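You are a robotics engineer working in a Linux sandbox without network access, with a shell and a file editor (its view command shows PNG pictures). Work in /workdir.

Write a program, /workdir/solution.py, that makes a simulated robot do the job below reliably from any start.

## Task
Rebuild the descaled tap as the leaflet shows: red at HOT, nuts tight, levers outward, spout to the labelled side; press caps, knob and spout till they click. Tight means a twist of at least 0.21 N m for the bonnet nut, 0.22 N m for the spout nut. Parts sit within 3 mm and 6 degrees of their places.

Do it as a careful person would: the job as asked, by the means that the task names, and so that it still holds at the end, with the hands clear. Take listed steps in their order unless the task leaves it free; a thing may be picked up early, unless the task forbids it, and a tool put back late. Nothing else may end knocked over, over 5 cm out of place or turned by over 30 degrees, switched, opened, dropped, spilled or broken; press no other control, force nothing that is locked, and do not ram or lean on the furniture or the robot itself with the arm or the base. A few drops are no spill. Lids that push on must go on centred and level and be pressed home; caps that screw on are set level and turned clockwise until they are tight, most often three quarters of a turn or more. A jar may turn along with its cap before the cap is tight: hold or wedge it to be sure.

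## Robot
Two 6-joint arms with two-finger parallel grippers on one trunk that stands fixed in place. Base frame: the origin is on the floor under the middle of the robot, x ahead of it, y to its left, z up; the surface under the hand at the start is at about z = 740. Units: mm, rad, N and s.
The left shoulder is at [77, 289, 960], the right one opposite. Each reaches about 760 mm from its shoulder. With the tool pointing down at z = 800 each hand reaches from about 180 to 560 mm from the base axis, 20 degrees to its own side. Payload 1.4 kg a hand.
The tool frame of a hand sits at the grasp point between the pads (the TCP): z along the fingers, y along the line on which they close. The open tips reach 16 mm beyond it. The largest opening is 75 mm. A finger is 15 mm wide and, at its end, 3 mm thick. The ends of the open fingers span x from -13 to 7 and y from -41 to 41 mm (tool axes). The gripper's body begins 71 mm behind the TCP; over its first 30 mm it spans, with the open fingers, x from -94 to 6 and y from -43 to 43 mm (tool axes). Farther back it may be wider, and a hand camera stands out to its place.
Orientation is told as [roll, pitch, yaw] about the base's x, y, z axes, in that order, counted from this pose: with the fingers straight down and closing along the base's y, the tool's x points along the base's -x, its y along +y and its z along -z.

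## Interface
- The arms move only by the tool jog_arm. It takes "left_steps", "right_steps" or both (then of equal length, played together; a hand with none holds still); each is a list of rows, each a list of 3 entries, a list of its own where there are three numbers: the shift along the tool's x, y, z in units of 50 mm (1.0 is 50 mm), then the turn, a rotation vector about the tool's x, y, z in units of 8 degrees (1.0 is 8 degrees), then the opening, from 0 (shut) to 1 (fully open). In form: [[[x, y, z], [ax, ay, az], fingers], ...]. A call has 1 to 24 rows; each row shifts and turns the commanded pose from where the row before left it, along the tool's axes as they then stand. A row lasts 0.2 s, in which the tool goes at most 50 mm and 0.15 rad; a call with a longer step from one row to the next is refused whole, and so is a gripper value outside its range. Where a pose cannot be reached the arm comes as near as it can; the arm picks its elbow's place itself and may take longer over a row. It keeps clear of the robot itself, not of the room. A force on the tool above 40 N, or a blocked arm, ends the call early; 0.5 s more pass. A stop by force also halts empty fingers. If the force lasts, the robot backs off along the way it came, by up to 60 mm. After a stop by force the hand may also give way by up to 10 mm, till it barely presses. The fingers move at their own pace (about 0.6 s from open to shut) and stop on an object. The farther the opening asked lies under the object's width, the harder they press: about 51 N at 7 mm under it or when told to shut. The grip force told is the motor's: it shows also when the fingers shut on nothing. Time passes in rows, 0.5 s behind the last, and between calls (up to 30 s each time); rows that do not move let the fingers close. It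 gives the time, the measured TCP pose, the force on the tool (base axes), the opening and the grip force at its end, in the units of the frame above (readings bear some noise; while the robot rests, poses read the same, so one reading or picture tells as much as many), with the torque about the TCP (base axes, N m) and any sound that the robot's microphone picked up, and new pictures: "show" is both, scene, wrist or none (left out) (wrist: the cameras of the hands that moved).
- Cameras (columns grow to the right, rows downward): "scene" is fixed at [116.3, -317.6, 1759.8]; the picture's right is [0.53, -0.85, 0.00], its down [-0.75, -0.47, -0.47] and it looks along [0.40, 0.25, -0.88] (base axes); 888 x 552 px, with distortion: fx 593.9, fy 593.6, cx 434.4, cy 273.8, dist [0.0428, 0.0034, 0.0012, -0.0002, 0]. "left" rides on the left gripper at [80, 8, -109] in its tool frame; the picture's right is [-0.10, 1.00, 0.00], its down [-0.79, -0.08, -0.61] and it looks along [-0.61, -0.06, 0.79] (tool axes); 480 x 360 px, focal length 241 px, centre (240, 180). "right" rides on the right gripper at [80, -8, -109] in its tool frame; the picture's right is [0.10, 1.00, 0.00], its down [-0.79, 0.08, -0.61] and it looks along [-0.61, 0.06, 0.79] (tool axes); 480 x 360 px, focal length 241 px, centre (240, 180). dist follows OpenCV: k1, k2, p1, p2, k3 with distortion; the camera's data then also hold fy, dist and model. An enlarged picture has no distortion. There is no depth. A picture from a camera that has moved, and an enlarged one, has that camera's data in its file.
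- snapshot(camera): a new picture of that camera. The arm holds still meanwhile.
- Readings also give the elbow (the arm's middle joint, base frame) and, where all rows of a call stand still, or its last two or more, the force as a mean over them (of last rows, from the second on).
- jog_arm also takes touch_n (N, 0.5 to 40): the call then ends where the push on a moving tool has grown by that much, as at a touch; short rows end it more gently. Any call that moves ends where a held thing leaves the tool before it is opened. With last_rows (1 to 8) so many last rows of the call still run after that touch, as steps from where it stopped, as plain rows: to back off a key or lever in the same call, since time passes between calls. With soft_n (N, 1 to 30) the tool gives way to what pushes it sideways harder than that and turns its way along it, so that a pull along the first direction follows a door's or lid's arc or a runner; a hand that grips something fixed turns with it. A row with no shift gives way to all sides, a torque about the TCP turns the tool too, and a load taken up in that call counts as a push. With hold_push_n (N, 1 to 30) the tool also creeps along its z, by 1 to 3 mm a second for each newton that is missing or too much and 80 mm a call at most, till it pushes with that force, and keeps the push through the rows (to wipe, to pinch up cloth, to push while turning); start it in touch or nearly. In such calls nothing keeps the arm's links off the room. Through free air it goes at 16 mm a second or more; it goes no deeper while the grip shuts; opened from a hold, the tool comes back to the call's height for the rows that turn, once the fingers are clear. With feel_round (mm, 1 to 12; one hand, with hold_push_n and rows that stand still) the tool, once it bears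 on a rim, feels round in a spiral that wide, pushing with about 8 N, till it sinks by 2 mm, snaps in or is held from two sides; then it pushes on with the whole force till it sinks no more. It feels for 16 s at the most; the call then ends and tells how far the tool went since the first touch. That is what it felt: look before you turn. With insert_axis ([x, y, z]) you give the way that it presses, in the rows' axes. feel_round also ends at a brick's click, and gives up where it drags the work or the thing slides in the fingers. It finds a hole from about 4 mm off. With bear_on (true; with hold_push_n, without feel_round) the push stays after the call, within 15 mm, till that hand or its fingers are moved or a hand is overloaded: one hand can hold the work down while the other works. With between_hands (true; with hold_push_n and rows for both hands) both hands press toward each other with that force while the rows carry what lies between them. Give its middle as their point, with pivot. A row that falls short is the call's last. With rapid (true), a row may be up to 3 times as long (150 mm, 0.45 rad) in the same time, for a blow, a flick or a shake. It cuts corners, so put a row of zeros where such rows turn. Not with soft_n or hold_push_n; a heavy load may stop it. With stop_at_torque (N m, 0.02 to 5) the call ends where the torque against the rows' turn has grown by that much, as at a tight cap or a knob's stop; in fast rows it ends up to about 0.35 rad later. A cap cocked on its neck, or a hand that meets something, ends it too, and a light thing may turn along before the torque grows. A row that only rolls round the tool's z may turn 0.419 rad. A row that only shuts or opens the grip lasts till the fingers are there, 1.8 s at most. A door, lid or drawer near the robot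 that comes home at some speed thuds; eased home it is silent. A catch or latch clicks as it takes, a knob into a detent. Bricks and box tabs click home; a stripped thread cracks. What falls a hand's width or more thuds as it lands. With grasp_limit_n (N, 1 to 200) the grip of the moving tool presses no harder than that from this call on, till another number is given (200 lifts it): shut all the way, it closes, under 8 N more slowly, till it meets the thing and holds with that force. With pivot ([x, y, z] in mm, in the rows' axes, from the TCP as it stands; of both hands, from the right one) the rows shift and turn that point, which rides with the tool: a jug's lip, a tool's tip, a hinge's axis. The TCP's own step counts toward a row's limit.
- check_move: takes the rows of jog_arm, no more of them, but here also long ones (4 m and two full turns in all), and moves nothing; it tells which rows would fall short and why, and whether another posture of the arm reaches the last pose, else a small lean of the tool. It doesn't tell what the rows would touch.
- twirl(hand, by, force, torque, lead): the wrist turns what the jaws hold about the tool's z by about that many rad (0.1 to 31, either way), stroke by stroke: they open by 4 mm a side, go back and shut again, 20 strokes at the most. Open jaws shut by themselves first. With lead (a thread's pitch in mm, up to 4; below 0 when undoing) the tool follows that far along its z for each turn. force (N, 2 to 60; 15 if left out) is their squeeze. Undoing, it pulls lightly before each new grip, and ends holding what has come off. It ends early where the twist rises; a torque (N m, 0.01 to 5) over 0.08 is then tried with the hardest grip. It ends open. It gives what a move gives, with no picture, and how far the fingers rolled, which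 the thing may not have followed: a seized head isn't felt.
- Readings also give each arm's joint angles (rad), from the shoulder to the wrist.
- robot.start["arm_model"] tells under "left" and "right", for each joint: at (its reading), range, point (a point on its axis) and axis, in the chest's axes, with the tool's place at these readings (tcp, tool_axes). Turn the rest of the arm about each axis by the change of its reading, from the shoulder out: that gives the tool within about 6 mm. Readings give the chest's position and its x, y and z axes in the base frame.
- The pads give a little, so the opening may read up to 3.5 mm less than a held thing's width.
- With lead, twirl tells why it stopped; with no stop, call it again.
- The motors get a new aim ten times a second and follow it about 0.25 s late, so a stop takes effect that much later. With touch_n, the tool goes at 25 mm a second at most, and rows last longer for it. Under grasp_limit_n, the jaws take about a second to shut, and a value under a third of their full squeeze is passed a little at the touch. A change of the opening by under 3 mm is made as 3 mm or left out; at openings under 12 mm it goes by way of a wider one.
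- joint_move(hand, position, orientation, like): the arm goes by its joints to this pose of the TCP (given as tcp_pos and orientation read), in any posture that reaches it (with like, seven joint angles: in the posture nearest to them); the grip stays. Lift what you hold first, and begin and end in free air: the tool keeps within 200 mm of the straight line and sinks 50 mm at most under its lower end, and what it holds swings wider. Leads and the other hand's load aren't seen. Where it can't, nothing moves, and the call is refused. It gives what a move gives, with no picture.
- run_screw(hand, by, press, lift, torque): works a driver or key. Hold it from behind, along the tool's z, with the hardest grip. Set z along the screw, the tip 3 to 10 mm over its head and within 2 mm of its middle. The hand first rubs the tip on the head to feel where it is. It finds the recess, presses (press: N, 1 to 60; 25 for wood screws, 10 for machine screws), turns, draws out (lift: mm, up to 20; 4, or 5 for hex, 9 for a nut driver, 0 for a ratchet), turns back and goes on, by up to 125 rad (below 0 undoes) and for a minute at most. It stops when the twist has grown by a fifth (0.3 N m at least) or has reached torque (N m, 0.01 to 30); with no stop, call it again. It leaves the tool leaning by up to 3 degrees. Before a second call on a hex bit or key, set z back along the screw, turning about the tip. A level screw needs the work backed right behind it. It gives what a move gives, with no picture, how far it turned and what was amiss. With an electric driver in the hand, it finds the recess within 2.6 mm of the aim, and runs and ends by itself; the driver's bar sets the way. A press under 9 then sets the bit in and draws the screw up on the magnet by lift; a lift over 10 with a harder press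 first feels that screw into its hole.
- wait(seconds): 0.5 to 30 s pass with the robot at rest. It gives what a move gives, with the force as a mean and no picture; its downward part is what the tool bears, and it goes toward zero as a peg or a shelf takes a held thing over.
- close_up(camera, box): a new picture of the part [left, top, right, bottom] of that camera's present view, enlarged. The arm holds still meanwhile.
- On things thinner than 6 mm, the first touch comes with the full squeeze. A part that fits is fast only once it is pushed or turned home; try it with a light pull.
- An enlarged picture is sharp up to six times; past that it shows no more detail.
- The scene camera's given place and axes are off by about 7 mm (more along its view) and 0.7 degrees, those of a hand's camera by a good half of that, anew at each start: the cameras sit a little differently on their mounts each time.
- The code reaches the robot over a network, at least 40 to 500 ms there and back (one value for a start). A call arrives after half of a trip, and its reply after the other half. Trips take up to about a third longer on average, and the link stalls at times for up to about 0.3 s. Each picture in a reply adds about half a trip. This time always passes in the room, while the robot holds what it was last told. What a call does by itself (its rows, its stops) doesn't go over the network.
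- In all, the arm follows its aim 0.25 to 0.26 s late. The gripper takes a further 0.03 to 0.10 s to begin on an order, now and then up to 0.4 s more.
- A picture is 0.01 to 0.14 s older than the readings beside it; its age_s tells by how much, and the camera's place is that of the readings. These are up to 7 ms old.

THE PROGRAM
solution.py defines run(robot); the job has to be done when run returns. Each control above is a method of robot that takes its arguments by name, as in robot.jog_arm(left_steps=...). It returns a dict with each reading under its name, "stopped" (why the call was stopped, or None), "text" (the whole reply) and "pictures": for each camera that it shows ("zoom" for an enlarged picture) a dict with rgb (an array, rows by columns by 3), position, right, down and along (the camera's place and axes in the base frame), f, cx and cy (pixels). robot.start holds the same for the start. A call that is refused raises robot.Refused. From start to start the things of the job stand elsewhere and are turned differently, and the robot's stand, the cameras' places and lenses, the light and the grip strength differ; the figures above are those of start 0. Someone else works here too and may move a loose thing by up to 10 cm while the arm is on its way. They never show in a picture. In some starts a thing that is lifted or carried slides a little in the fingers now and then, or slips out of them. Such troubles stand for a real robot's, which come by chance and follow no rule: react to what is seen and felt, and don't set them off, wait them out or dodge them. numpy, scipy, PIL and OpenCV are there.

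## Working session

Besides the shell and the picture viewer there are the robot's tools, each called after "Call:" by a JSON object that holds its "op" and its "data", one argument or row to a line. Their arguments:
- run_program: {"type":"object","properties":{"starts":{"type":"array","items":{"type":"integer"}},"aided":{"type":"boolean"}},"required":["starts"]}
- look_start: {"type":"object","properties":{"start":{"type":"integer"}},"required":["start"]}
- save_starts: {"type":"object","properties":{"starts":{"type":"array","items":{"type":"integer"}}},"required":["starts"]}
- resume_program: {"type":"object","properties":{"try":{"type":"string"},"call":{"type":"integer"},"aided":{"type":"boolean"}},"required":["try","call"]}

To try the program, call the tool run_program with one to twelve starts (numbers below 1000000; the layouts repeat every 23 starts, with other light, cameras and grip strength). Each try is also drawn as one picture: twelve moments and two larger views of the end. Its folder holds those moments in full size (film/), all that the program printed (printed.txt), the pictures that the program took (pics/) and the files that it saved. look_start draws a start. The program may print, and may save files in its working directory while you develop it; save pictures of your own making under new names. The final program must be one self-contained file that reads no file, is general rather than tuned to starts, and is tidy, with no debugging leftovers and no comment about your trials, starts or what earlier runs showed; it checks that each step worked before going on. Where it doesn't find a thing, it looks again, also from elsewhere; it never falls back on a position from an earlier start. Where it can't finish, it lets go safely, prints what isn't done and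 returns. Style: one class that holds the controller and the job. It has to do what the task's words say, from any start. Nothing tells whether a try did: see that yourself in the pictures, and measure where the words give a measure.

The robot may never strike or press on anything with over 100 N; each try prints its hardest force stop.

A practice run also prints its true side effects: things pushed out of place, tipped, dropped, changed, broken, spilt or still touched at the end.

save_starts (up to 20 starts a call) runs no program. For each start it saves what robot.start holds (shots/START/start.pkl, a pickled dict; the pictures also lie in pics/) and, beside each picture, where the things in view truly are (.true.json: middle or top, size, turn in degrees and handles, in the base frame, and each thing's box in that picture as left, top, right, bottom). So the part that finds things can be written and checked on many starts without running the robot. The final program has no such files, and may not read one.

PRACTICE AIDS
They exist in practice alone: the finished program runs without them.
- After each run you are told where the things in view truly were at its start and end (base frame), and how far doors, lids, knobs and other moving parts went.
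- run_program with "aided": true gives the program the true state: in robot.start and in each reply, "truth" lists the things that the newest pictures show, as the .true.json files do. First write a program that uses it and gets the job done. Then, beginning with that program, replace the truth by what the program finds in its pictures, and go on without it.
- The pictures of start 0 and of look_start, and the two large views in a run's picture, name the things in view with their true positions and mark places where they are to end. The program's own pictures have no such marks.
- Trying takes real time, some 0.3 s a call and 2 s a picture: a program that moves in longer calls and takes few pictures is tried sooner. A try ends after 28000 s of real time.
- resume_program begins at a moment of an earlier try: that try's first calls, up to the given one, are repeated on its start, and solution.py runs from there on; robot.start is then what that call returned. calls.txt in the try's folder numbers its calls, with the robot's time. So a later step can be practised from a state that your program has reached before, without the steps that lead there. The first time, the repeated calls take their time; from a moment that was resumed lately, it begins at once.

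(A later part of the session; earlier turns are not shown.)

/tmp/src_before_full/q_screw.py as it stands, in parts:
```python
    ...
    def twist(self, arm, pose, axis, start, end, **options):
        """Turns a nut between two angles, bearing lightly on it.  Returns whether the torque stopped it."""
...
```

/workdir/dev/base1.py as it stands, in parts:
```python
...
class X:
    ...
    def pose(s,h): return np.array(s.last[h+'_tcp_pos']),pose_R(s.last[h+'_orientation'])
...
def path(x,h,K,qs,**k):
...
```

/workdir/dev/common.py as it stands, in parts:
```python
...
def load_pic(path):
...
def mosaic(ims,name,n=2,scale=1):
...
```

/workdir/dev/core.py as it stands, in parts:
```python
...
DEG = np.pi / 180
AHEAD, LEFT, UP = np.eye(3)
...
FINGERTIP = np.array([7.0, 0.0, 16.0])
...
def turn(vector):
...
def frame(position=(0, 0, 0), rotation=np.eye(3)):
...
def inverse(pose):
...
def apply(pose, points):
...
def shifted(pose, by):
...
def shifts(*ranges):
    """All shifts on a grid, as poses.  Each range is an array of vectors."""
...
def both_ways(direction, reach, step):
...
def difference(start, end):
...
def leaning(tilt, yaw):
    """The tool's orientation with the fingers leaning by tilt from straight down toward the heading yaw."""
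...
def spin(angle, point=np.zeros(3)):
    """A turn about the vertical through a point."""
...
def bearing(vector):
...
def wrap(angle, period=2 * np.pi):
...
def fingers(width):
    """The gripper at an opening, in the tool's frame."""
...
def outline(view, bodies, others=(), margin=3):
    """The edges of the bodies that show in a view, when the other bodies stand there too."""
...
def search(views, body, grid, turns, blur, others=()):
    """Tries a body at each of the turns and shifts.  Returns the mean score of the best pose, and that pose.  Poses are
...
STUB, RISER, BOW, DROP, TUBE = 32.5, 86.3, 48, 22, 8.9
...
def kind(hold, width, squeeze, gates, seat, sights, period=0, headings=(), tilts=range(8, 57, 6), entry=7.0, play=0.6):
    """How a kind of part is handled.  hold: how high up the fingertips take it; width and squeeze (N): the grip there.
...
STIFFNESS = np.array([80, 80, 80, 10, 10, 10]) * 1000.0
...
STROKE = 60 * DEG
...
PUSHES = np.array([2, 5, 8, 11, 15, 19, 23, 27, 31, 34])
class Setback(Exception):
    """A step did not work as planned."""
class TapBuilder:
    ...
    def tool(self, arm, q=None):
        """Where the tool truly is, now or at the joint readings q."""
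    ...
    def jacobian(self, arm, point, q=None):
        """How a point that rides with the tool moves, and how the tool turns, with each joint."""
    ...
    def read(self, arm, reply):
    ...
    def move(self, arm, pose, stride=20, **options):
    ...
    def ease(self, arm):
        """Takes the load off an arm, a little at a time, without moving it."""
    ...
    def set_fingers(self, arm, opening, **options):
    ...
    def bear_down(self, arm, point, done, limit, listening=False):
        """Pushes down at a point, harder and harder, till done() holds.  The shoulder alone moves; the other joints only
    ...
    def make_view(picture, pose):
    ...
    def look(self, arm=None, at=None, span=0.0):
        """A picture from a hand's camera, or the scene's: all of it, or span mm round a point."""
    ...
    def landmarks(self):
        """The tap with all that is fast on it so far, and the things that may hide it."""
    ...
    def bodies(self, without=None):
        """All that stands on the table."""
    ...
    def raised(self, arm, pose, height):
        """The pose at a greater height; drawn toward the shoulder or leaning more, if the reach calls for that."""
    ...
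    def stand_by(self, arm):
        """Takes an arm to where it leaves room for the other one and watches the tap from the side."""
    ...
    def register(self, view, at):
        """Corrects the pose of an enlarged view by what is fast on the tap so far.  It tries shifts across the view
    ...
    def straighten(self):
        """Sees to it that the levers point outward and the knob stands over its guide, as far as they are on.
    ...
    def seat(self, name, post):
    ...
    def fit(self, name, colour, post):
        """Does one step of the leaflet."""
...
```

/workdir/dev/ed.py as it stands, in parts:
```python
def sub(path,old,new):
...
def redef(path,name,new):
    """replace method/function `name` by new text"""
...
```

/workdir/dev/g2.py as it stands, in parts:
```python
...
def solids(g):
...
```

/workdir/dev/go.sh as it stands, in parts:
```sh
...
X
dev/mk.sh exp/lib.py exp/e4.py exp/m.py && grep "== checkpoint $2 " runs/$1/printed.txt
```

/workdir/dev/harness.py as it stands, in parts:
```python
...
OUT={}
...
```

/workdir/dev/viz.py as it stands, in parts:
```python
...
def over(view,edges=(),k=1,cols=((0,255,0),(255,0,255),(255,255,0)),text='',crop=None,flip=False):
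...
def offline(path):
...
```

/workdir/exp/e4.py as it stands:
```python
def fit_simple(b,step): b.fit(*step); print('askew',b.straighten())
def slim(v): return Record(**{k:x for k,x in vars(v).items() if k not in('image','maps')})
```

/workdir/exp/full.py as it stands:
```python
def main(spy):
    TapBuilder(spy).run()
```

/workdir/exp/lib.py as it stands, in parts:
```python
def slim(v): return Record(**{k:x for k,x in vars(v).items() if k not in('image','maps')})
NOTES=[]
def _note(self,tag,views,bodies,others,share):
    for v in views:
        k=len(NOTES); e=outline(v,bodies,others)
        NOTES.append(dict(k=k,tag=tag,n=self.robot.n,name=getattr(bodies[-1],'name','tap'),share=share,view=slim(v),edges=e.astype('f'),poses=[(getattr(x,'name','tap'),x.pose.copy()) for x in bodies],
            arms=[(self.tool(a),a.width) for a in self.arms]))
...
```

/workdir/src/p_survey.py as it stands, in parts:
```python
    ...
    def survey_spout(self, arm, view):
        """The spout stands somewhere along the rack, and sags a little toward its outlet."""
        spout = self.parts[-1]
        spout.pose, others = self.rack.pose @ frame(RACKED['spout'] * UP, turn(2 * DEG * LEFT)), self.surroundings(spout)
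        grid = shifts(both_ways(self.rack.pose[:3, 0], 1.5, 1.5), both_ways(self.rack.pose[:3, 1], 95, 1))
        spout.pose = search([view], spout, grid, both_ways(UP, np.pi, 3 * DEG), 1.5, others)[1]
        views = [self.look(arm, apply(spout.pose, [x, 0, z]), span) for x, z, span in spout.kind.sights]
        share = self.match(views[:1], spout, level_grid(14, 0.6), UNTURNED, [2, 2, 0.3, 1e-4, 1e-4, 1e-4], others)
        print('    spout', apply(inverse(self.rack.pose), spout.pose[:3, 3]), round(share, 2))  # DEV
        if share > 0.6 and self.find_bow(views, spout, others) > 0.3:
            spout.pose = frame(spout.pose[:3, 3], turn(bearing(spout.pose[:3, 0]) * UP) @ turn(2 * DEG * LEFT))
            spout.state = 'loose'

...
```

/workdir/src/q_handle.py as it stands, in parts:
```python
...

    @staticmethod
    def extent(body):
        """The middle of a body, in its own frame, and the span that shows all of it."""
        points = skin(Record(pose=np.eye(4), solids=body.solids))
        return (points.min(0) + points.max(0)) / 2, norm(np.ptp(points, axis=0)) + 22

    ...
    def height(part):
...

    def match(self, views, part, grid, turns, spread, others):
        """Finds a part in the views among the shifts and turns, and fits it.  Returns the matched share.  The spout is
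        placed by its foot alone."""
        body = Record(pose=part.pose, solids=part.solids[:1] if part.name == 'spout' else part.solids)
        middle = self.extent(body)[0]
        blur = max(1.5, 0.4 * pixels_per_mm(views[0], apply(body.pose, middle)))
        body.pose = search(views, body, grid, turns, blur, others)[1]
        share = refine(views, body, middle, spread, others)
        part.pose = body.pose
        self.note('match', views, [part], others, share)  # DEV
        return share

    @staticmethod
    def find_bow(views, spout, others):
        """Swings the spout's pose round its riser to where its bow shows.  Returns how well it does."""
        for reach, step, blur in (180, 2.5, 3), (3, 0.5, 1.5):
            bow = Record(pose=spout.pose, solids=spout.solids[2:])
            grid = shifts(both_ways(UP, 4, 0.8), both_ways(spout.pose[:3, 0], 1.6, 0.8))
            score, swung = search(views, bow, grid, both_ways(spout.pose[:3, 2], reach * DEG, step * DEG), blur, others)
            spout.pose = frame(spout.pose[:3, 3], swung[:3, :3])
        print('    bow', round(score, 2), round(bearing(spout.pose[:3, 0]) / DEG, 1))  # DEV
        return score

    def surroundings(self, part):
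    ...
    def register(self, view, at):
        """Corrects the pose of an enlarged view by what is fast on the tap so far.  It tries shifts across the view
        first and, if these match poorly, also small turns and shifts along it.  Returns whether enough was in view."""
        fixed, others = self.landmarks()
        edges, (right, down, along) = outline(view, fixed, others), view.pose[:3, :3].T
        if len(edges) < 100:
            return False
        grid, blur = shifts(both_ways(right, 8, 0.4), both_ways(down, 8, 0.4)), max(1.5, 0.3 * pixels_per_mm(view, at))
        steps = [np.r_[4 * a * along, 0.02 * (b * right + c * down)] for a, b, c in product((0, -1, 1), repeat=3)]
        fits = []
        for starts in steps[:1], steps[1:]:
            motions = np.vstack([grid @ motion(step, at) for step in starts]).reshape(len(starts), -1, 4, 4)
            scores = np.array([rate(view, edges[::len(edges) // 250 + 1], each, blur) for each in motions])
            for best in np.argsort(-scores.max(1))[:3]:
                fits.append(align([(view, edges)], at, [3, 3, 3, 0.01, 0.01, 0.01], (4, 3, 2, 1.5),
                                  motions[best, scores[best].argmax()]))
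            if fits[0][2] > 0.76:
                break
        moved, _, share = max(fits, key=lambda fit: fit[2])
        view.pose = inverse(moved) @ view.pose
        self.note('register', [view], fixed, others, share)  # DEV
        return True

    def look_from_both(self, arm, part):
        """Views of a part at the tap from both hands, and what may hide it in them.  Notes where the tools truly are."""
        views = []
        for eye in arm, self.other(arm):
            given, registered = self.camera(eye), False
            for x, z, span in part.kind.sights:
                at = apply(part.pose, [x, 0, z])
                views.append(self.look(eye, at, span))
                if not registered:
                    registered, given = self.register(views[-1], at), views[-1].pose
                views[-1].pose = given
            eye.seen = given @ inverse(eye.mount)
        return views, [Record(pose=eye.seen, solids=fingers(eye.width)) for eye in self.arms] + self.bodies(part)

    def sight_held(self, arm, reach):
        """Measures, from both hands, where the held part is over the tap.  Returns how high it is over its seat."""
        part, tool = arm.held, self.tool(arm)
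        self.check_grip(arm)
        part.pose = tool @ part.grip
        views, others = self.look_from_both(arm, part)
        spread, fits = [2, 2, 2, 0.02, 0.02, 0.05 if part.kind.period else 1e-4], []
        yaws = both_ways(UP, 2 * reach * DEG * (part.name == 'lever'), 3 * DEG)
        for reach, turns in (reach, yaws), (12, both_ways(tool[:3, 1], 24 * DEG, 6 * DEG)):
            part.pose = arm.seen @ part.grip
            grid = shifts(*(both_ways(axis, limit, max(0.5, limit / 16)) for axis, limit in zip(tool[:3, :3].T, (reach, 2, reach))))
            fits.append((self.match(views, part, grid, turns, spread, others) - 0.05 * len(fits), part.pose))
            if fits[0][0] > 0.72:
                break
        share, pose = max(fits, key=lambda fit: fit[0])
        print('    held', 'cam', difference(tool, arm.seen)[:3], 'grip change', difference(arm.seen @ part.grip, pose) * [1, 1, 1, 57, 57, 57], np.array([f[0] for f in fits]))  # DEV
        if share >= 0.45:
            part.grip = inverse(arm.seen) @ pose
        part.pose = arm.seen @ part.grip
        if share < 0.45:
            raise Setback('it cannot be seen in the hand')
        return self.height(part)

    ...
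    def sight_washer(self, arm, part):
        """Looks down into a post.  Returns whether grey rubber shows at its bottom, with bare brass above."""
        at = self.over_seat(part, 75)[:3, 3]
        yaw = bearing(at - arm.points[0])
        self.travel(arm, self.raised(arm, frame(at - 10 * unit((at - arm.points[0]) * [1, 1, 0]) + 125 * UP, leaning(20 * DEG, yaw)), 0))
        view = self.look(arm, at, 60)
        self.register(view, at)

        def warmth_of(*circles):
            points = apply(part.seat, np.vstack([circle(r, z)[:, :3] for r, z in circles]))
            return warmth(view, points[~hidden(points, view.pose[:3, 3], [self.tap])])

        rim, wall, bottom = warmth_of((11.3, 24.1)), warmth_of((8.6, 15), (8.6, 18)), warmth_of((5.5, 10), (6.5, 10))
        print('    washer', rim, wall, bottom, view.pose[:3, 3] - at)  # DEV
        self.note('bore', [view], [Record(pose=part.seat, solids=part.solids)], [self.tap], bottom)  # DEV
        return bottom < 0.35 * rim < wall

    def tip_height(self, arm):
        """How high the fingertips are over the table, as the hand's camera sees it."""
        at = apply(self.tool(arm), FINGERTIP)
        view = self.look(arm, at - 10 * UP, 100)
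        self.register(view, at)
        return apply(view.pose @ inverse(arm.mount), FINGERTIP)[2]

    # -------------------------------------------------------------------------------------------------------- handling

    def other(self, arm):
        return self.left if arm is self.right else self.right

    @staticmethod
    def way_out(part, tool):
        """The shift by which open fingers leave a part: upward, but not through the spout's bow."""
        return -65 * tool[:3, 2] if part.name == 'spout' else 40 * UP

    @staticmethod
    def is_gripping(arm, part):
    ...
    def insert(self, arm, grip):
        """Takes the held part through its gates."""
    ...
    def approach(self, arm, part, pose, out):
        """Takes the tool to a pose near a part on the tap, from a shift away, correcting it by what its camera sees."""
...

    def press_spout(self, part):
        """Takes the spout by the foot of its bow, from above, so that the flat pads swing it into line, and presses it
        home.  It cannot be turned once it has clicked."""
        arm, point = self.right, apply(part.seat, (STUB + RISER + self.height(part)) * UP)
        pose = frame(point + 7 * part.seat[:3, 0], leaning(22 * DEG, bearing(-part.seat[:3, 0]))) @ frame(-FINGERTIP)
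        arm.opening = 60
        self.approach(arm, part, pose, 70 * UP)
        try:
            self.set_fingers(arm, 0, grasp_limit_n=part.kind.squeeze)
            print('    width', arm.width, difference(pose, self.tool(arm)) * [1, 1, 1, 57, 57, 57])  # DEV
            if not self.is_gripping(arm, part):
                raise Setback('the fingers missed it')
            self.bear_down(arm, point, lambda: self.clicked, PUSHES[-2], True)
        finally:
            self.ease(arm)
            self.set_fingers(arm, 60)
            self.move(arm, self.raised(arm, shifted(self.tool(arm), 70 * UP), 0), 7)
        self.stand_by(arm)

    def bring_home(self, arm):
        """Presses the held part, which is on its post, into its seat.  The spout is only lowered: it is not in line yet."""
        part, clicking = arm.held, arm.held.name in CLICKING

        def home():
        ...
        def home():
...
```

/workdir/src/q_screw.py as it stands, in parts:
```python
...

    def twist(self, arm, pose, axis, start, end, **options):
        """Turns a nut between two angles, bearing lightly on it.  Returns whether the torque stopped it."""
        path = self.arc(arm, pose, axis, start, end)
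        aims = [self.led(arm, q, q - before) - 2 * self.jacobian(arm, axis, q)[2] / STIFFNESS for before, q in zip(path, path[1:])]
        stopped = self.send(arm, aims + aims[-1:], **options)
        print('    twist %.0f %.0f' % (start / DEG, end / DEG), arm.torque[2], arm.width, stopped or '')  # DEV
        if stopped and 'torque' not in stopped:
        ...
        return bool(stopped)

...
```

```bash
cd /workdir && cat exp/m.py; cat dev/viz.py | head -60; tail -50 runs/047_start4/printed.txt
```

```text
def main(spy):
    b=restore(spy,'/workdir/runs/038_start4/ck_18.pkl'); D=OUT['bow']=[]
    plain=b.bear_down
    def bear(arm,point,*a):
        part=b.parts[-1]
        for d in (None,3,3,-2,-5,-3,2,1.5,1):
            if d: b.twist(arm,b.tool(arm),point,0,d*DEG)
            views,others=b.look_from_both(arm,part)
            tr=[x for x in spy.log[-1]['reply']['truth'] if 'swan' in x['name']]
            print('   truth',d,[(x['centre'],x['yaw'],x['tilt']) for x in tr],'tool',round(bearing(arm.seen[:3,1])/DEG,2),apply(arm.seen,FINGERTIP)-point)
            D.append(dict(n=spy.n,views=[slim(v) for v in views],truth=tr,pose=part.pose.copy(),seat=part.seat,seen=[(e.seen.copy(),e.width) for e in b.arms],tools=[b.tool(e) for e in b.arms]))
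        return plain(arm,point,*a)
    b.bear_down=bear
    b.fit(*STEPS[19]); save(b,'19')
import sys; sys.path.insert(0,'/workdir/dev')
from core import *
from common import mosaic, plots, load_pic
import pickle, time, glob, json
np.set_printoptions(precision=2,suppress=True,linewidth=200)
class Fake:
    def __init__(s,start): s.start=start
def bright(rgb): 
    g=np.median(rgb); return np.clip(255*(rgb/255.)**(np.log(.5)/np.log(max(g,20)/255)),0,255).astype(np.uint8)
def over(view,edges=(),k=1,cols=((0,255,0),(255,0,255),(255,255,0)),text='',crop=None,flip=False):
    im=cv2.resize(bright(view.rgb),None,fx=k,fy=k,interpolation=cv2.INTER_CUBIC)
    for e,c in zip(edges,cols*9):
        for u in project(view,e[:,:3]):
            x,y=((u+.5)*k-.5).round().astype(int)
            if 0<x<im.shape[1] and 0<y<im.shape[0]: im[y-1:y+1,x-1:x+1]=c
    if crop is not None:
        u=((project(view,crop[0])+.5)*k).astype(int); h=crop[1]; im=np.pad(im,((h,h),(h,h),(0,0))); u=np.clip(u,0,[im.shape[1]-2*h,im.shape[0]-2*h]); im=im[u[1]:u[1]+2*h,u[0]:u[0]+2*h].copy()
    if flip: im=im[::-1,::-1].copy()
    cv2.putText(im,text,(4,14),0,.5,(255,255,255),1,cv2.LINE_AA); return im
def offline(path):
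    import core
    ns=dict(vars(core)); ns.update(pickle=pickle,OUT={}); exec(open('/workdir/exp/lib.py').read(),ns); core.OUT=ns['OUT']
    return ns['restore'](Fake({}),path)
    line_up 98 h 0.6 [-0.54 -1.39  3.41 -0.3   1.06  0.77]
    held cam [-3.64 -0.42 -2.29] grip change [ 0.19 -0.72 -0.04 -0.18  0.17  0.01] [0.69 0.65]
    line_up 98 h 5.7 [-0.44 -1.42 -0.   -0.5   0.65  0.31]
    held cam [-3.54 -0.97 -2.44] grip change [-0.18 -0.06  0.19 -0.36  0.34  0.  ] [0.72]
    line_up 98 h 5.4 [ 0.01  0.52 -0.    0.19  0.26  0.8 ]
      dip lead 27 left 1.3 [-1.2  0.4 -1.3]
    held cam [-2.71 -0.96 -1.21] grip change [ 0.26 -0.34 -0.28  0.1  -0.91 -0.08] [0.79]
    gate 98 at -8.3 [-0.53 -0.24  0.    0.6   0.16 -0.  ]
    placed [-0.18 -0.12  1.24  0.06 -0.27  0.  ] [0.83 0.83 0.58 0.48 0.44]
    bow 0.71 -167.1
    approach 0.4 [  6.61   1.88 -30.45   0.28  -1.59  -0.35]
    approach 0 [ -0.54  -0.55 -29.8    0.79  -0.71   0.34]
    approach 0 [-0.08  1.06  0.69  0.2   0.79 -0.45]
    width 18.1 [ 2.35  0.2   4.04  0.2  -0.96 -0.15]
   truth None [([471.0, -102.0, 894.0], -87.0, 2)] tool 89.56 [-4.89  2.54 -1.12]
    twist 0 3 0.04 18.1 
   truth 3 [([471.0, -99.0, 894.0], -91.0, 1)] tool 87.21 [-3.37  2.01  0.9 ]
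    twist 0 3 0.0 18.1 
   truth 3 [([472.0, -96.0, 894.0], -94.0, 1)] tool 84.4 [-1.25  2.89 -1.91]
    twist 0 -2 -0.06 18.1 
   truth -2 [([472.0, -98.0, 894.0], -91.0, 1)] tool 86.33 [-3.32  2.61  0.97]
    twist 0 -5 -0.02 18.1 
   truth -5 [([472.0, -102.0, 894.0], -86.0, 1)] tool 90.9 [-2.    3.88 -3.73]
    twist 0 -3 -0.07 18.1 
   truth -3 [([471.0, -105.0, 894.0], -83.0, 2)] tool 94.41 [-6.34  2.88  0.22]
    twist 0 2 0.07 18.1 
   truth 2 [([472.0, -103.0, 894.0], -85.0, 1)] tool 92.35 [-1.51  4.16 -3.5 ]
    twist 0 2 0.05 18.1 
   truth 1.5 [([472.0, -102.0, 894.0], -87.0, 1)] tool 91.34 [-1.89  3.   -1.26]
    twist 0 1 0.04 18.1 
   truth 1 [([472.0, -101.0, 894.0], -88.0, 1)] tool 89.83 [-0.68  2.94 -4.22]
    bear 2 [-4.  -1.8  2. ]
    bear 5 [-2.1 -1.   5.1]
    bear 8 [-0.4  0.4 10.9]
   [1894] jog_arm  ['heard: snap']
    bear 11 [-1.7 -1.   9.7]
    placed [ 0.25 -0.1  -0.19 -0.02  0.06 -0.  ] [0.92]
    bow 0.63 -177.1
Traceback (most recent call last):
  File "solution.py", line 1996, in run
    try: main(spy)
         ~~~~^^^^^
  File "solution.py", line 2042, in main
    b.fit(*STEPS[19]); save(b,'19')
                       ~~~~^^^^^^^^
  File "solution.py", line 2012, in save
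    pickle.dump(st,open('ck_%s.pkl'%tag,'wb')); print('== checkpoint',tag,'call',b.robot.n,'t',b.robot.last['t'])
    ~~~~~~~~~~~^^^^^^^^^^^^^^^^^^^^^^^^^^^^^^^
AttributeError: Can't get local object 'main.<locals>.bear'
calls 1904 sim t 3368.9 real 200 cpu 39
```

```bash
cd /workdir && cat dev/nv.py; grep -n "def load_pic" -A14 dev/common.py; sed -n 1,322p src/b_solids.py | grep -n "^def " ; sed -n '/^def search/,/^def gripper_gap/p' src/b_solids.py
```

```text
from viz import *
import sys
L=pickle.load(open(sys.argv[1]+'/log.pkl','rb')); N=L['out']['notes']
if len(sys.argv)==2: print(' '.join('%d:%s/%s/%.2f'%(n['k'],n['tag'][0],n['name'][:4],n['share']) for n in N)); sys.exit()
ks=[]
for a in sys.argv[2].split(','):
    ks+=list(range(int(a.split(':')[0]),int(a.split(':')[1]))) if ':' in a else [int(a)]
plain='p' in sys.argv[3:]; sc=[float(x) for x in sys.argv[3:] if x[0] in '01']; sc=sc[0] if sc else .8
ims=[over(N[k]['view'],[] if plain else [N[k]['edges']],k=sc*480/N[k]['view'].rgb.shape[1],flip=N[k]['view'].rgb.shape[1]!=888,text='%d n%d %s %s %.2f'%(N[k]['k'],N[k]['n'],N[k]['tag'],N[k]['name'],N[k]['share'])) for k in ks]
mosaic(ims,'m1.png',max(1,int(1560/(480*sc))))
4:def load_pic(path):
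5-    path=path.replace('.png','')
6-    p=json.load(open(path+'.json')); p={k:(np.array(v) if isinstance(v,list) else v) for k,v in p.items()}
7-    p['rgb']=np.array(Image.open(path+'.png').convert('RGB')); return p
8-def ray(p,uv):
9-    uv=np.atleast_2d(np.array(uv,float))
10-    if 'dist' in p:
11-        K=np.array([[p['f'],0,p['cx']],[0,p.get('fy',p['f']),p['cy']],[0,0,1]])
12-        n=cv2.undistortPoints(uv[:,None],K,np.array(p['dist'],float))[:,0]
13-    else: n=(uv-[p['cx'],p['cy']])/p['f']
14-    return n[:,:1]*p['right']+n[:,1:]*p['down']+p['along']
15-def onz(p,uv,z):
16-    d=ray(p,uv); return p['position']+d*((z-p['position'][2])/d[:,2])[:,None]
17-def mosaic(ims,name,n=2,scale=1):
18-    ims=[Image.fromarray(i) if isinstance(i,np.ndarray) else (Image.open(i) if isinstance(i,str) else i) for i in ims]
5:def segment(start, end, spacing=2.0):
12:def circle(radius, z):
19:def thinned(points):
23:def lathe(profile, pose=np.eye(4), sides=0, rims=None, bends=()):
75:def rod(start, end, radius):
82:def block(low, high, lines=()):
92:def board(x, y, z, rounding):
103:def squashed(solid, ratio):
110:def skin(body):
114:def finger_thickness(z):
118:def fingers(width):
129:def gripper_gap(points, narrow, wide):
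144:def fingertips(width):
154:def hidden(points, eye, bodies):
174:def project(view, points):
179:def in_picture(view, pixels, margin=3):
183:def pixels_per_mm(view, point):
187:def normals(view, edges):
192:def move_edges(pose, edges):
196:def outline(view, bodies, others=(), margin=3):
208:def edge_maps(view, blur):
220:def rate(view, edges, motions, blur):
230:def colour_at(view, points):
237:def warmth(view, points):
242:def tint(view, body, others):
249:def nearest_edges(view, pixels, normal, reach):
265:def align(sights, pivot, spread, reaches, start=np.eye(4)):
297:def search(views, body, grid, turns, blur, others=()):
311:def refine(views, body, pivot, spread, others=()):
320:def level_grid(reach, step):
def search(views, body, grid, turns, blur, others=()):
    """Tries a body at each of the turns and shifts.  Returns the mean score of the best pose, and that pose.  Poses are
    ranked by what their edges score beyond chance, so that hiding edges neither helps nor hurts."""
    best = -np.inf, -1.0, body.pose
    for vector in turns:
        trial = Record(pose=frame(body.pose[:3, 3], turn(vector) @ body.pose[:3, :3]), solids=body.solids)
        sights = [(view, outline(view, [trial], others, -60)[::2]) for view in views]
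        count = sum(len(edges) for _, edges in sights)
        total = sum(rate(view, edges, grid, blur) * len(edges) for view, edges in sights if len(edges))
        if count and total.max() - 0.25 * count > best[0]:
            best = total.max() - 0.25 * count, total.max() / count, grid[total.argmax()] @ trial.pose
    return best[1:]


def refine(views, body, pivot, spread, others=()):
    """Fits a body's pose to the views.  Returns the share of its edges that then show where they should."""
    for reaches in (4, 3), (2.5, 2, 1.5):
        sights = [(view, outline(view, [body], others)) for view in views]
        moved, _, share = align(sights, apply(body.pose, pivot), spread, reaches)
        body.pose = moved @ body.pose
    return share


def level_grid(reach, step):
    return shifts(both_ways(AHEAD, reach, step), both_ways(LEFT, reach, step))
```

```bash
cd /workdir && cat > dev/bow.py <<'E'
from viz import *
L=pickle.load(open('runs/047_start4/log.pkl','rb')); D=L['out']['bow']
b=offline('runs/038_start4/ck_18.pkl')
def full(v):
    w=TapBuilder.make_view(dict(rgb=v.rgb,f=v.f,cx=v.centre[0]+.5,cy=v.centre[1]+.5),v.pose); w.grain=v.grain; return w
ims=[]
for d in (D[0],D[2],D[5]):
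    part=b.parts[-1]; 
    sp=Record(pose=shifted(d['seat'],1.2*UP)@frame(rotation=turn((d['truth'][0]['yaw']+90)*DEG*UP)),solids=part.solids)
    others=[Record(pose=p,solids=fingers(w)) for p,w in d['seen']]+b.bodies(part)
    for v in d['views']:
        v=full(v); ims.append(over(v,[outline(v,[sp],others),outline(v,b.landmarks()[0],others[:2]+[sp])],k=.8,flip=True))
mosaic(ims,'m1.png',4)
E
python3 dev/bow.py
```

```text
(no output)
```

View /workdir/m1.png

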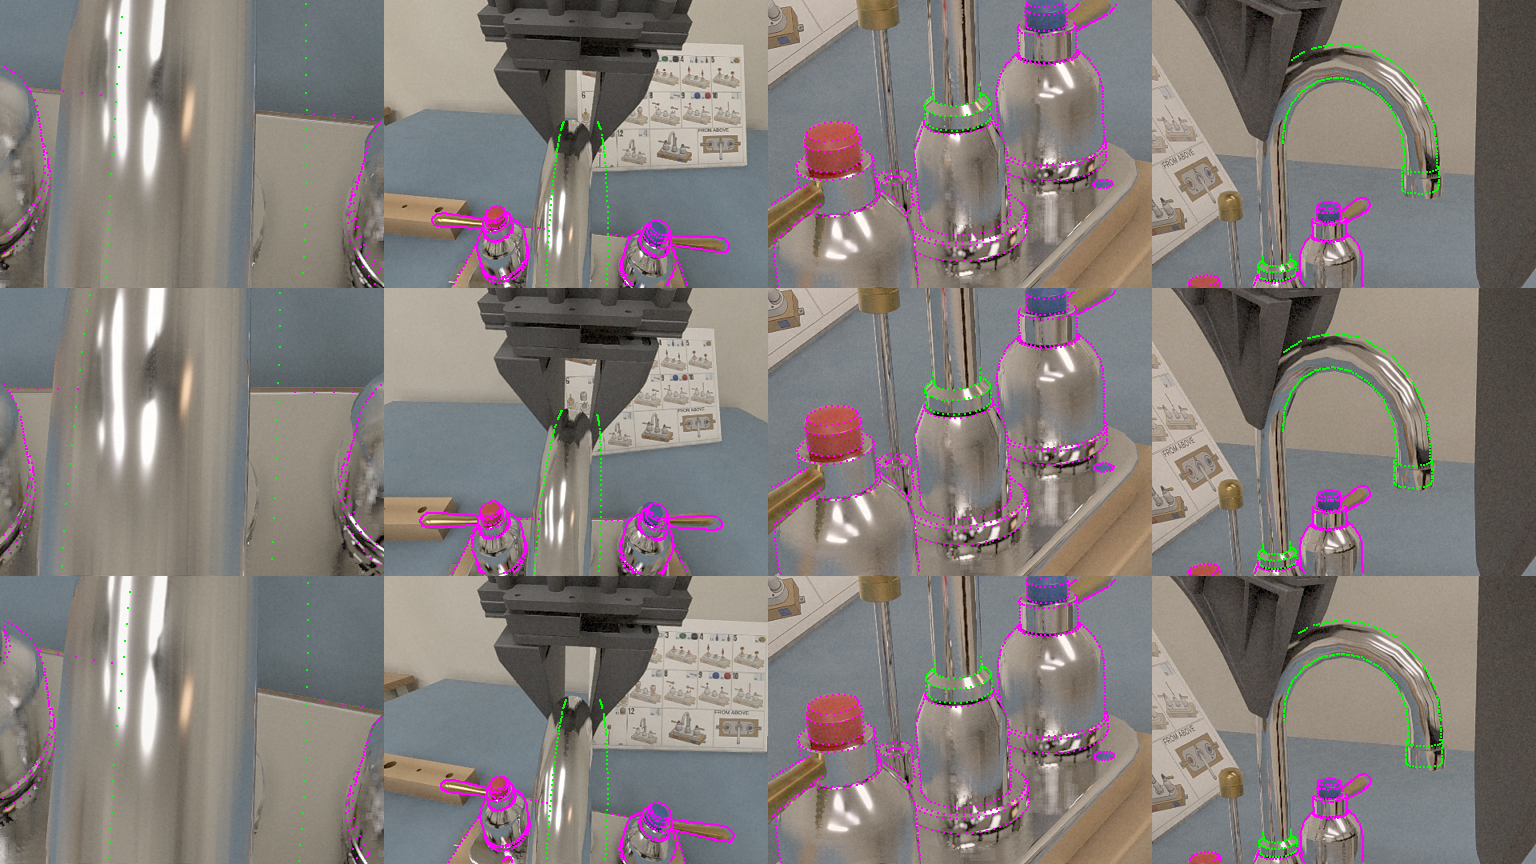

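```bash
cd /workdir && cat > dev/bow.py <<'E'
from viz import *
import core
L=pickle.load(open('runs/047_start4/log.pkl','rb')); D=L['out']['bow']
b=offline('runs/038_start4/ck_18.pkl')
def full(v):
    w=TapBuilder.make_view(dict(rgb=v.rgb,f=v.f,cx=v.centre[0]+.5,cy=v.centre[1]+.5),v.pose); w.grain=v.grain; return w
ims=[]
part=b.parts[-1]; b.robot.n=0
for d in D:
    views=[full(v) for v in d['views']]; arm=b.right
    up=shifted(d['seat'],1.2*UP); part.pose=up@frame(rotation=turn(3*DEG*UP)); part.state='loose'
    b.tool=lambda a,q=None: d['tools'][a.side<0]
    for a,(p,w) in zip(b.arms,d['seen']): a.width=w
    point=apply(up,(STUB+RISER)*UP)
    res=[]
    for mode in 'foot','wide','kin':
        v=views[1]
        if mode!='foot': v.pose=d['tools'][1]@arm.mount
        if mode=='wide': b.register(v,apply(up,[48,0,120]))
        seen=v.pose@inverse(arm.mount); tip=apply(seen,FINGERTIP)-point
        others=[Record(pose=seen,solids=fingers(arm.width))]+b.bodies(part)
        bow=Record(pose=shifted(up,tip[1]*LEFT),solids=part.solids[2:])
        sc,p=search([v],bow,shifts(both_ways(UP,3,1)),both_ways(UP,15*DEG,.5*DEG),1.5,others)
        sc2,p2=search([v],bow,shifts(both_ways(UP,3,1),both_ways(LEFT,2,.5)),both_ways(UP,15*DEG,.5*DEG),1.5,others)
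        res.append('%s tip %s toolyaw %.1f yaw %.1f (%.2f) | %.1f (%.2f, %.1f)'%(mode,tip.round(1),bearing(seen[:3,1])/DEG-90,wrap(bearing(p[:3,0])-np.pi)/DEG,sc,wrap(bearing(p2[:3,0])-np.pi)/DEG,sc2,(p2-bow.pose)[1,3]))
        if mode=='wide': ims.append(over(v,[outline(v,[Record(pose=p,solids=part.solids)],others),outline(v,b.landmarks()[0],others[:1]+[part])],k=1,flip=True))
    print('truth',d['truth'][0]['yaw']+90); print('\n'.join('    '+r for r in res))
mosaic(ims[:6],'m1.png',3)
E
python3 dev/bow.py
```

```text
truth 3.0
    foot tip [-4.9  2.5 -1.1] toolyaw -0.4 yaw 1.9 (0.50) | -0.6 (0.49, -2.0)
    wide tip [-5.9 -0.1  2.3] toolyaw 0.5 yaw 2.9 (0.51) | 0.4 (0.51, -2.0)
    kin tip [-4.4  0.2  4.1] toolyaw 0.3 yaw 2.4 (0.53) | 0.4 (0.57, -2.0)
truth -1.0
    foot tip [-3.4  2.   0.9] toolyaw -2.8 yaw -0.6 (0.52) | -2.6 (0.49, -2.0)
    wide tip [-4.4  0.1  2. ] toolyaw -2.9 yaw -0.1 (0.51) | -2.6 (0.49, -2.0)
    kin tip [-5.   1.8  2.1] toolyaw -2.6 yaw -0.1 (0.49) | -2.6 (0.48, -2.0)
truth -4.0
    foot tip [-1.3  2.9 -1.9] toolyaw -5.6 yaw -3.1 (0.47) | -5.6 (0.46, -2.0)
    wide tip [-4.   0.1  2. ] toolyaw -6.1 yaw -3.6 (0.50) | -5.6 (0.50, -2.0)
    kin tip [-4.2  2.6  2.5] toolyaw -5.9 yaw -4.1 (0.52) | -5.6 (0.52, -2.0)
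truth -1.0
    foot tip [-3.3  2.6  1. ] toolyaw -3.7 yaw -1.6 (0.51) | -4.1 (0.46, -2.0)
    wide tip [-4.   0.4  2. ] toolyaw -3.4 yaw -1.6 (0.49) | -3.1 (0.54, -2.0)
    kin tip [-2.7  0.5  4.4] toolyaw -3.8 yaw -2.1 (0.54) | -3.6 (0.53, -2.0)
truth 4.0
    foot tip [-2.   3.9 -3.7] toolyaw 0.9 yaw 2.9 (0.47) | 0.4 (0.43, -2.0)
    wide tip [-4.5  0.2  2.2] toolyaw 1.9 yaw 3.9 (0.49) | 1.9 (0.49, -2.0)
    kin tip [-2.9  0.9  4.1] toolyaw 1.6 yaw 3.4 (0.51) | 1.4 (0.52, -2.0)
truth 7.0
    foot tip [-6.3  2.9  0.3] toolyaw 4.4 yaw 5.4 (0.49) | 4.4 (0.53, -1.0)
    wide tip [-5.   0.4  2. ] toolyaw 5.3 yaw 6.4 (0.50) | 8.4 (0.54, 1.5)
    kin tip [-3.4  0.6  4.5] toolyaw 5.0 yaw 6.9 (0.53) | 4.4 (0.51, -2.0)
truth 5.0
    foot tip [-1.5  4.2 -3.5] toolyaw 2.3 yaw 4.4 (0.45) | 4.9 (0.45, 0.5)
    wide tip [-4.1  0.5  2.1] toolyaw 2.8 yaw 4.9 (0.50) | 2.4 (0.48, -2.0)
    kin tip [-4.   2.3  2.4] toolyaw 3.1 yaw 4.4 (0.51) | 2.4 (0.47, -2.0)
truth 3.0
    foot tip [-1.9  3.  -1.2] toolyaw 1.3 yaw 3.4 (0.47) | 0.9 (0.46, -2.0)
    wide tip [-4.   0.3  2. ] toolyaw 1.2 yaw 2.9 (0.50) | 0.9 (0.48, -2.0)
    kin tip [-4.2  2.9  2.3] toolyaw 1.4 yaw 2.4 (0.50) | 0.9 (0.49, -2.0)
truth 2.0
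    foot tip [-0.7  2.9 -4.2] toolyaw -0.2 yaw 2.4 (0.45) | -0.6 (0.42, -2.0)
    wide tip [-3.3  0.6  2.1] toolyaw -0.1 yaw 1.4 (0.52) | -0.1 (0.56, -2.0)
    kin tip [-3.4  2.8  2.2] toolyaw 0.1 yaw 1.4 (0.53) | -0.6 (0.48, -2.0)
```

View /workdir/m1.png

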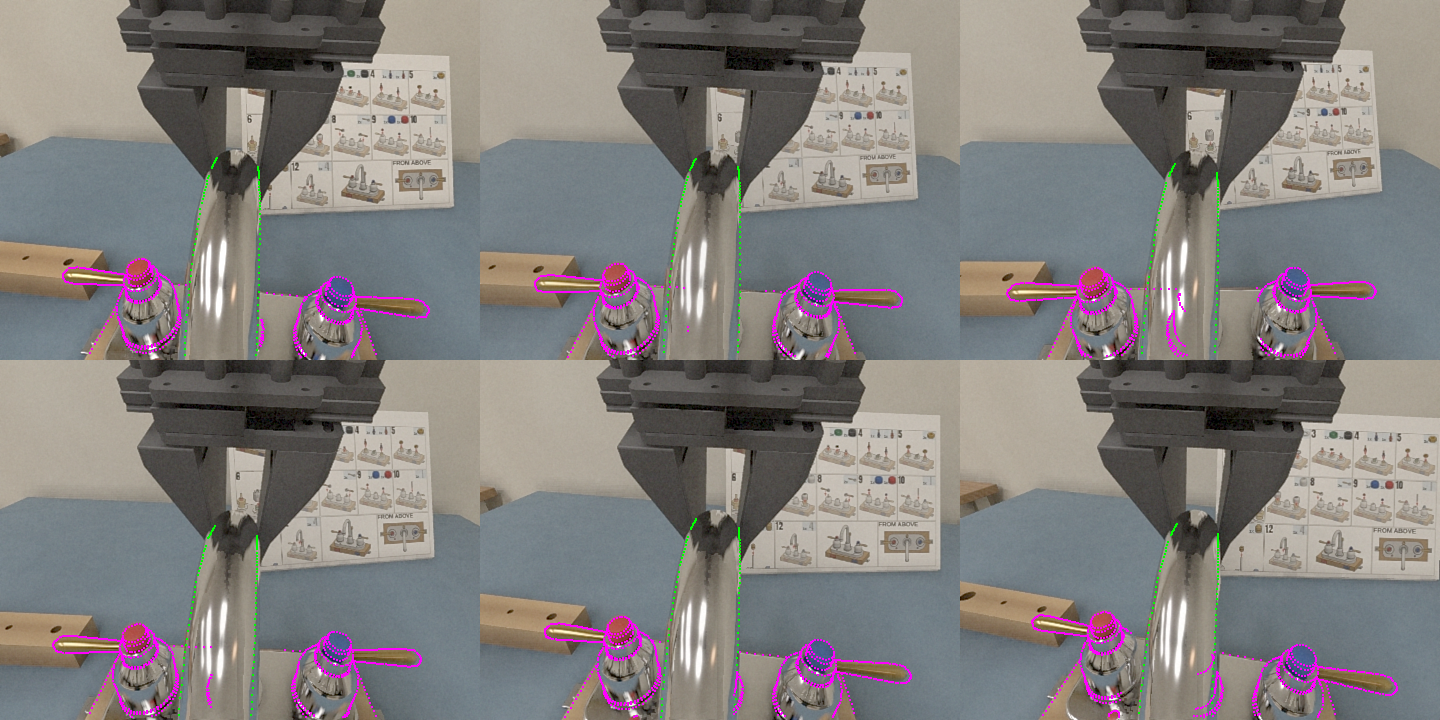

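```bash
cd /workdir && cat > /tmp/e.py <<'E'
import sys; sys.path.insert(0,'/workdir/dev')
from ed import *
f='src/q_handle.py'
sub(f,"""first and, if these match poorly, also small turns and shifts along it.  Returns whether enough was in view.\"\"\"""","""first and, if these match poorly, also small turns and shifts along it.\"\"\"""")
sub(f,"""        if len(edges) < 100:
            return False
""","""        if len(edges) < 30:
            return
""")
sub(f,"""others, share)  # DEV
        return True

""","""others, share)  # DEV

    def locate_tool(self, arm, at, span):
        \"\"\"Notes where a tool truly is, by what its camera shows of the tap round a point.  Returns that view.\"\"\"
        view = self.look(arm, at, span)
        self.register(view, at)
        arm.seen = view.pose @ inverse(arm.mount)
        return view

    @staticmethod
    def sights(part):
        return [(apply(part.pose, [x, 0, z]), span) for x, z, span in part.kind.sights]

""")
redef(f,'look_from_both','''    def look_from_both(self, arm, part):
        """Views of a part at the tap from both hands, and what may hide it in them."""
        views, (first, *rest) = [], self.sights(part)
        for eye in arm, self.other(arm):
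            views.append(self.locate_tool(eye, *first))
            for sight in rest:
                views.append(self.look(eye, *sight))
                views[-1].pose = views[-2].pose
        return views, [Record(pose=eye.seen, solids=fingers(eye.width)) for eye in self.arms] + self.bodies(part)
''')
sub(f,"""        view = self.look(arm, at, 60)
        self.register(view, at)
""","""        view = self.locate_tool(arm, at, 60)
""")
redef(f,'tip_height','''    def tip_height(self, arm):
        """How high the fingertips are, as the hand's camera sees it."""
        self.locate_tool(arm, apply(self.tool(arm), FINGERTIP) - 10 * UP, 100)
        return apply(arm.seen, FINGERTIP)[2]

    def sight_heading(self, arm, spout):
        """How far the spout, held by the foot of its bow, is turned counterclockwise from its place."""
        view, across = self.locate_tool(arm, *self.sights(spout)[-1]), spout.seat[:3, 1]
        aside = (apply(arm.seen, FINGERTIP) - spout.seat[:3, 3]) @ across
        foot = spout.seat[:3, 3] + aside * across + self.height(spout) * UP
        bow = Record(pose=frame(foot, turn((bearing(arm.seen[:3, 1]) + np.pi / 2) * UP)), solids=spout.solids[2:])
        score, spout.pose = search([view], bow, shifts(both_ways(UP, 3, 1)), both_ways(UP, 12 * DEG, 0.5 * DEG), 1.5,
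                                   [Record(pose=arm.seen, solids=fingers(arm.width))])
        spout.pose = frame(foot, (spout.pose if score > 0.25 else bow.pose)[:3, :3])
        print('    heading', round(score, 2), round(aside, 1), round(self.turned(spout) / DEG, 1))  # DEV
        return self.turned(spout)
''')
sub(f,"""    def match(self, views""","""    @staticmethod
    def turned(part):
        return wrap(bearing(part.pose[:3, 0]) - bearing(part.seat[:3, 0]))

    def match(self, views""")
sub(f,"""            self.look_from_both(arm, part)
            goal =""","""            self.locate_tool(arm, *self.sights(part)[-1])
            goal =""")
redef(f,'press_spout','''    def press_spout(self, part):
        """Takes the spout by the foot of its bow, from above, swings it into line, and presses it home.  It cannot be
        turned once it has clicked."""
        arm, point = self.right, apply(part.seat, (STUB + RISER + self.height(part)) * UP)
        pose = frame(point + 7 * part.seat[:3, 0], leaning(22 * DEG, bearing(-part.seat[:3, 0]))) @ frame(-FINGERTIP)
        arm.opening = 60
        self.approach(arm, part, spin(np.clip(self.turned(part), -STROKE / 2, STROKE / 2), point) @ pose, 70 * UP)
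        try:
            self.set_fingers(arm, 0, grasp_limit_n=part.kind.squeeze)
            print('    width', arm.width, difference(pose, self.tool(arm)) * [1, 1, 1, 57, 57, 57])  # DEV
            if not self.is_gripping(arm, part):
                raise Setback('the fingers missed it')
            for attempt in range(6):
                if self.clicked or abs(self.sight_heading(arm, part)) < (0.7 + 0.15 * attempt) * DEG:
                    break
                self.twist(arm, self.tool(arm), point, 0, self.turned(part), 0)
            self.bear_down(arm, point, lambda: self.clicked, PUSHES[-2], True)
        finally:
            self.ease(arm)
            self.set_fingers(arm, 60)
            self.move(arm, self.raised(arm, shifted(self.tool(arm), 70 * UP), 0), 7)
        self.stand_by(arm)
''')
f='src/q_screw.py'
sub(f,"def twist(self, arm, pose, axis, start, end, **options):","def twist(self, arm, pose, axis, start, end, force=2, **options):")
sub(f,'''"""Turns a nut between two angles, bearing lightly on it.  Returns''','''"""Turns what is held between two angles, bearing lightly on it.  Returns''')
sub(f,"- 2 * self.jacobian(arm, axis, q)[2] / STIFFNESS for","- force * self.jacobian(arm, axis, q)[2] / STIFFNESS\n                for")
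f='src/p_survey.py'
sub(f,"views = [self.look(arm, apply(spout.pose, [x, 0, z]), span) for x, z, span in spout.kind.sights]","views = [self.look(arm, *sight) for sight in self.sights(spout)]")
E
python3 /tmp/e.py && sed -i 's/STIFFNESS\n *for/X/' src/q_screw.py && sed -n 12,22p src/q_screw.py && dev/mk.sh exp/lib.py exp/full.py
```

```text
    def twist(self, arm, pose, axis, start, end, force=2, **options):
        """Turns what is held between two angles, bearing lightly on it.  Returns whether the torque stopped it."""
        path = self.arc(arm, pose, axis, start, end)
        aims = [self.led(arm, q, q - before) - force * self.jacobian(arm, axis, q)[2] / STIFFNESS
                for before, q in zip(path, path[1:])]
        stopped = self.send(arm, aims + aims[-1:], **options)
        print('    twist %.0f %.0f' % (start / DEG, end / DEG), arm.torque[2], arm.width, stopped or '')  # DEV
        if stopped and 'torque' not in stopped:
            self.expect(stopped)
        return bool(stopped)
```

```bash
cd /workdir && ls runs/047_start4/pics | head -5; ls runs/047_start4/pics | wc -l; du -sh runs/047_start4 runs/033_start4 runs; ls -la runs/033_start4 | head -20; df -h /workdir | tail -1; free -m; python3 - <<'E'
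import pickle
L=pickle.load(open('/workdir/runs/047_start4/log.pkl','rb'))
print([(e['n'],e['name']) for e in L['log'] if e['name'] in('close_up','snapshot')][:6]); print(L['log'][3]['reply'].keys()); print([e['reply']['text'] for e in L['log'] if e['name']=='close_up'][0])
E
```

```text
1852_zoom.json
1852_zoom.png
1856_zoom.json
1856_zoom.png
1857_zoom.json
170
67M	runs/047_start4
99M	runs/033_start4
2.5G	runs
total 69768
drwxr-xr-x  4 agent agent     4096 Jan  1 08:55 .
drwxr-xr-x 58 agent agent     4096 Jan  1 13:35 ..
-rw-r--r--  1 agent agent    23695 Jan  1  1970 calls.txt
-rw-r--r--  1 agent agent  2606588 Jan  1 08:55 ck_10.pkl
-rw-r--r--  1 agent agent  2659321 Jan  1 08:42 ck_8.pkl
-rw-r--r--  1 agent agent  2606619 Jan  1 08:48 ck_9.pkl
-rw-r--r--  1 agent agent  2532097 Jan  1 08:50 ck_in10.pkl
-rw-r--r--  1 agent agent  2531934 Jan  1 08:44 ck_in9.pkl
drwxr-xr-x  2 agent agent     4096 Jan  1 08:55 film
-rw-r--r--  1 agent agent  1348414 Jan  1  1970 film.png
-rw-r--r--  1 agent agent 56986732 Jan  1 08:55 log.pkl
drwxr-xr-x  2 agent agent    12288 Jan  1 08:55 pics
-rw-r--r--  1 agent agent     8802 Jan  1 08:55 printed.txt
-rw-r--r--  1 agent agent    88345 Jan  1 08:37 solution.py
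/dev/vda        252G  4.7G   77G   6% /
               total        used        free      shared  buff/cache   available
Mem:            3984         328        3419          13         464        3656
Swap:              0           0           0
[(1764, 'close_up'), (1765, 'close_up'), (1766, 'close_up'), (1767, 'close_up'), (1768, 'close_up'), (1772, 'close_up')]
dict_keys(['stopped', 'text', '1.67 times; it has an f, cx and cy of its own', 'truth'])
1.67 times; it has an f, cx and cy of its own
```

```bash
cd /workdir && ls runs/016_start4/pics | sort -n | head -8; ls runs/016_start4/pics/*.png | wc -l; python3 - <<'E'
import pickle
L=pickle.load(open('/workdir/runs/016_start4/log.pkl','rb'))
P=[(e['n'],e['name']) for e in L['log'] if e['name'] in('close_up','snapshot')]; print(len(P),P[:8],P[-1])
E
ls runs/016_start4/pics | sort -n | tail -2; head -12 runs/016_start4/calls.txt; tail -3 runs/047_start4/calls.txt; ls runs/047_start4/pics | sort -n | tail -2
```

```text
000_left.json
000_left.png
000_right.json
000_right.png
000_scene.json
000_scene.png
009_scene.json
009_scene.png
74
71 [(7, 'snapshot'), (8, 'close_up'), (11, 'snapshot'), (13, 'snapshot'), (15, 'snapshot'), (20, 'snapshot'), (22, 'snapshot'), (24, 'snapshot')] (186, 'close_up')
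223_zoom.json
223_zoom.png
1 0.9 s joint_move
2 4.5 s jog_arm
3 7.8 s jog_arm
4 8.9 s joint_move
5 12.4 s jog_arm
6 15.8 s jog_arm
7 16.1 s snapshot
8 23.4 s close_up
9 27.1 s jog_arm
10 30.2 s jog_arm
11 30.5 s snapshot
12 35.3 s jog_arm
1902 3369.7 s close_up
1903 3370.1 s close_up
1904 3370.6 s close_up
1997_zoom.json
1997_zoom.png
```

```bash
cd /workdir && python3 - <<'E'
import sys; sys.path.insert(0,'/workdir/dev')
from ed import *
sub('exp/lib.py',"def slim(v): return Record(**{k:x for k,x in vars(v).items() if k not in('image','maps')})","""def slim(v): return Record(**{k:x for k,x in vars(v).items() if k not in('image','maps','rgb')})
_look=TapBuilder.look
def _counted(self,*a):
    v=_look(self,*a); v.pic=OUT['pics']=OUT.get('pics',-1)+1; v.n=self.robot.n; return v
TapBuilder.look=_counted""")
sub('exp/lib.py',"edges=e.astype('f')","edges=e[:,:3].astype('f')")
open('exp/e4.py','w').write("def fit_simple(b,step): b.fit(*step); print('askew',b.straighten())\n")
s=open('dev/viz.py').read()
s+='''
def pic_files(run):
    return sorted((f for f in glob.glob(run+'/pics/*.png') if not f.split('/')[-1].startswith('000_')),key=lambda f:int(f.split('/')[-1].split('_')[0]))
def attach(run,v,files={}):
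    if not hasattr(v,'rgb'):
        if run not in files: files[run]=pic_files(run)
        v.rgb=load_pic(files[run][v.pic])['rgb']
    return v
def full(run,v):
    attach(run,v); w=TapBuilder.make_view(dict(rgb=v.rgb,f=v.f,cx=v.centre[0]+.5,cy=v.centre[1]+.5),v.pose); w.grain=v.grain; return w
'''
open('dev/viz.py','w').write(s)
sub('dev/nv.py',"plain='p'","for k in ks: attach(sys.argv[1],N[k]['view'])\nplain='p'")
sub('dev/nv.py',"if len(sys.argv)==2:","if len(sys.argv)>2 and sys.argv[2][0]=='n':\n    lo,hi=map(int,sys.argv[2][1:].split(':')); sys.argv[2]=','.join(str(n['k']) for n in N if lo<=n['n']<=hi and ('r' in sys.argv[3:] or n['tag']!='register'))\nif len(sys.argv)==2:")
E
dev/mk.sh exp/lib.py exp/full.py
```

```text
(no output)
```

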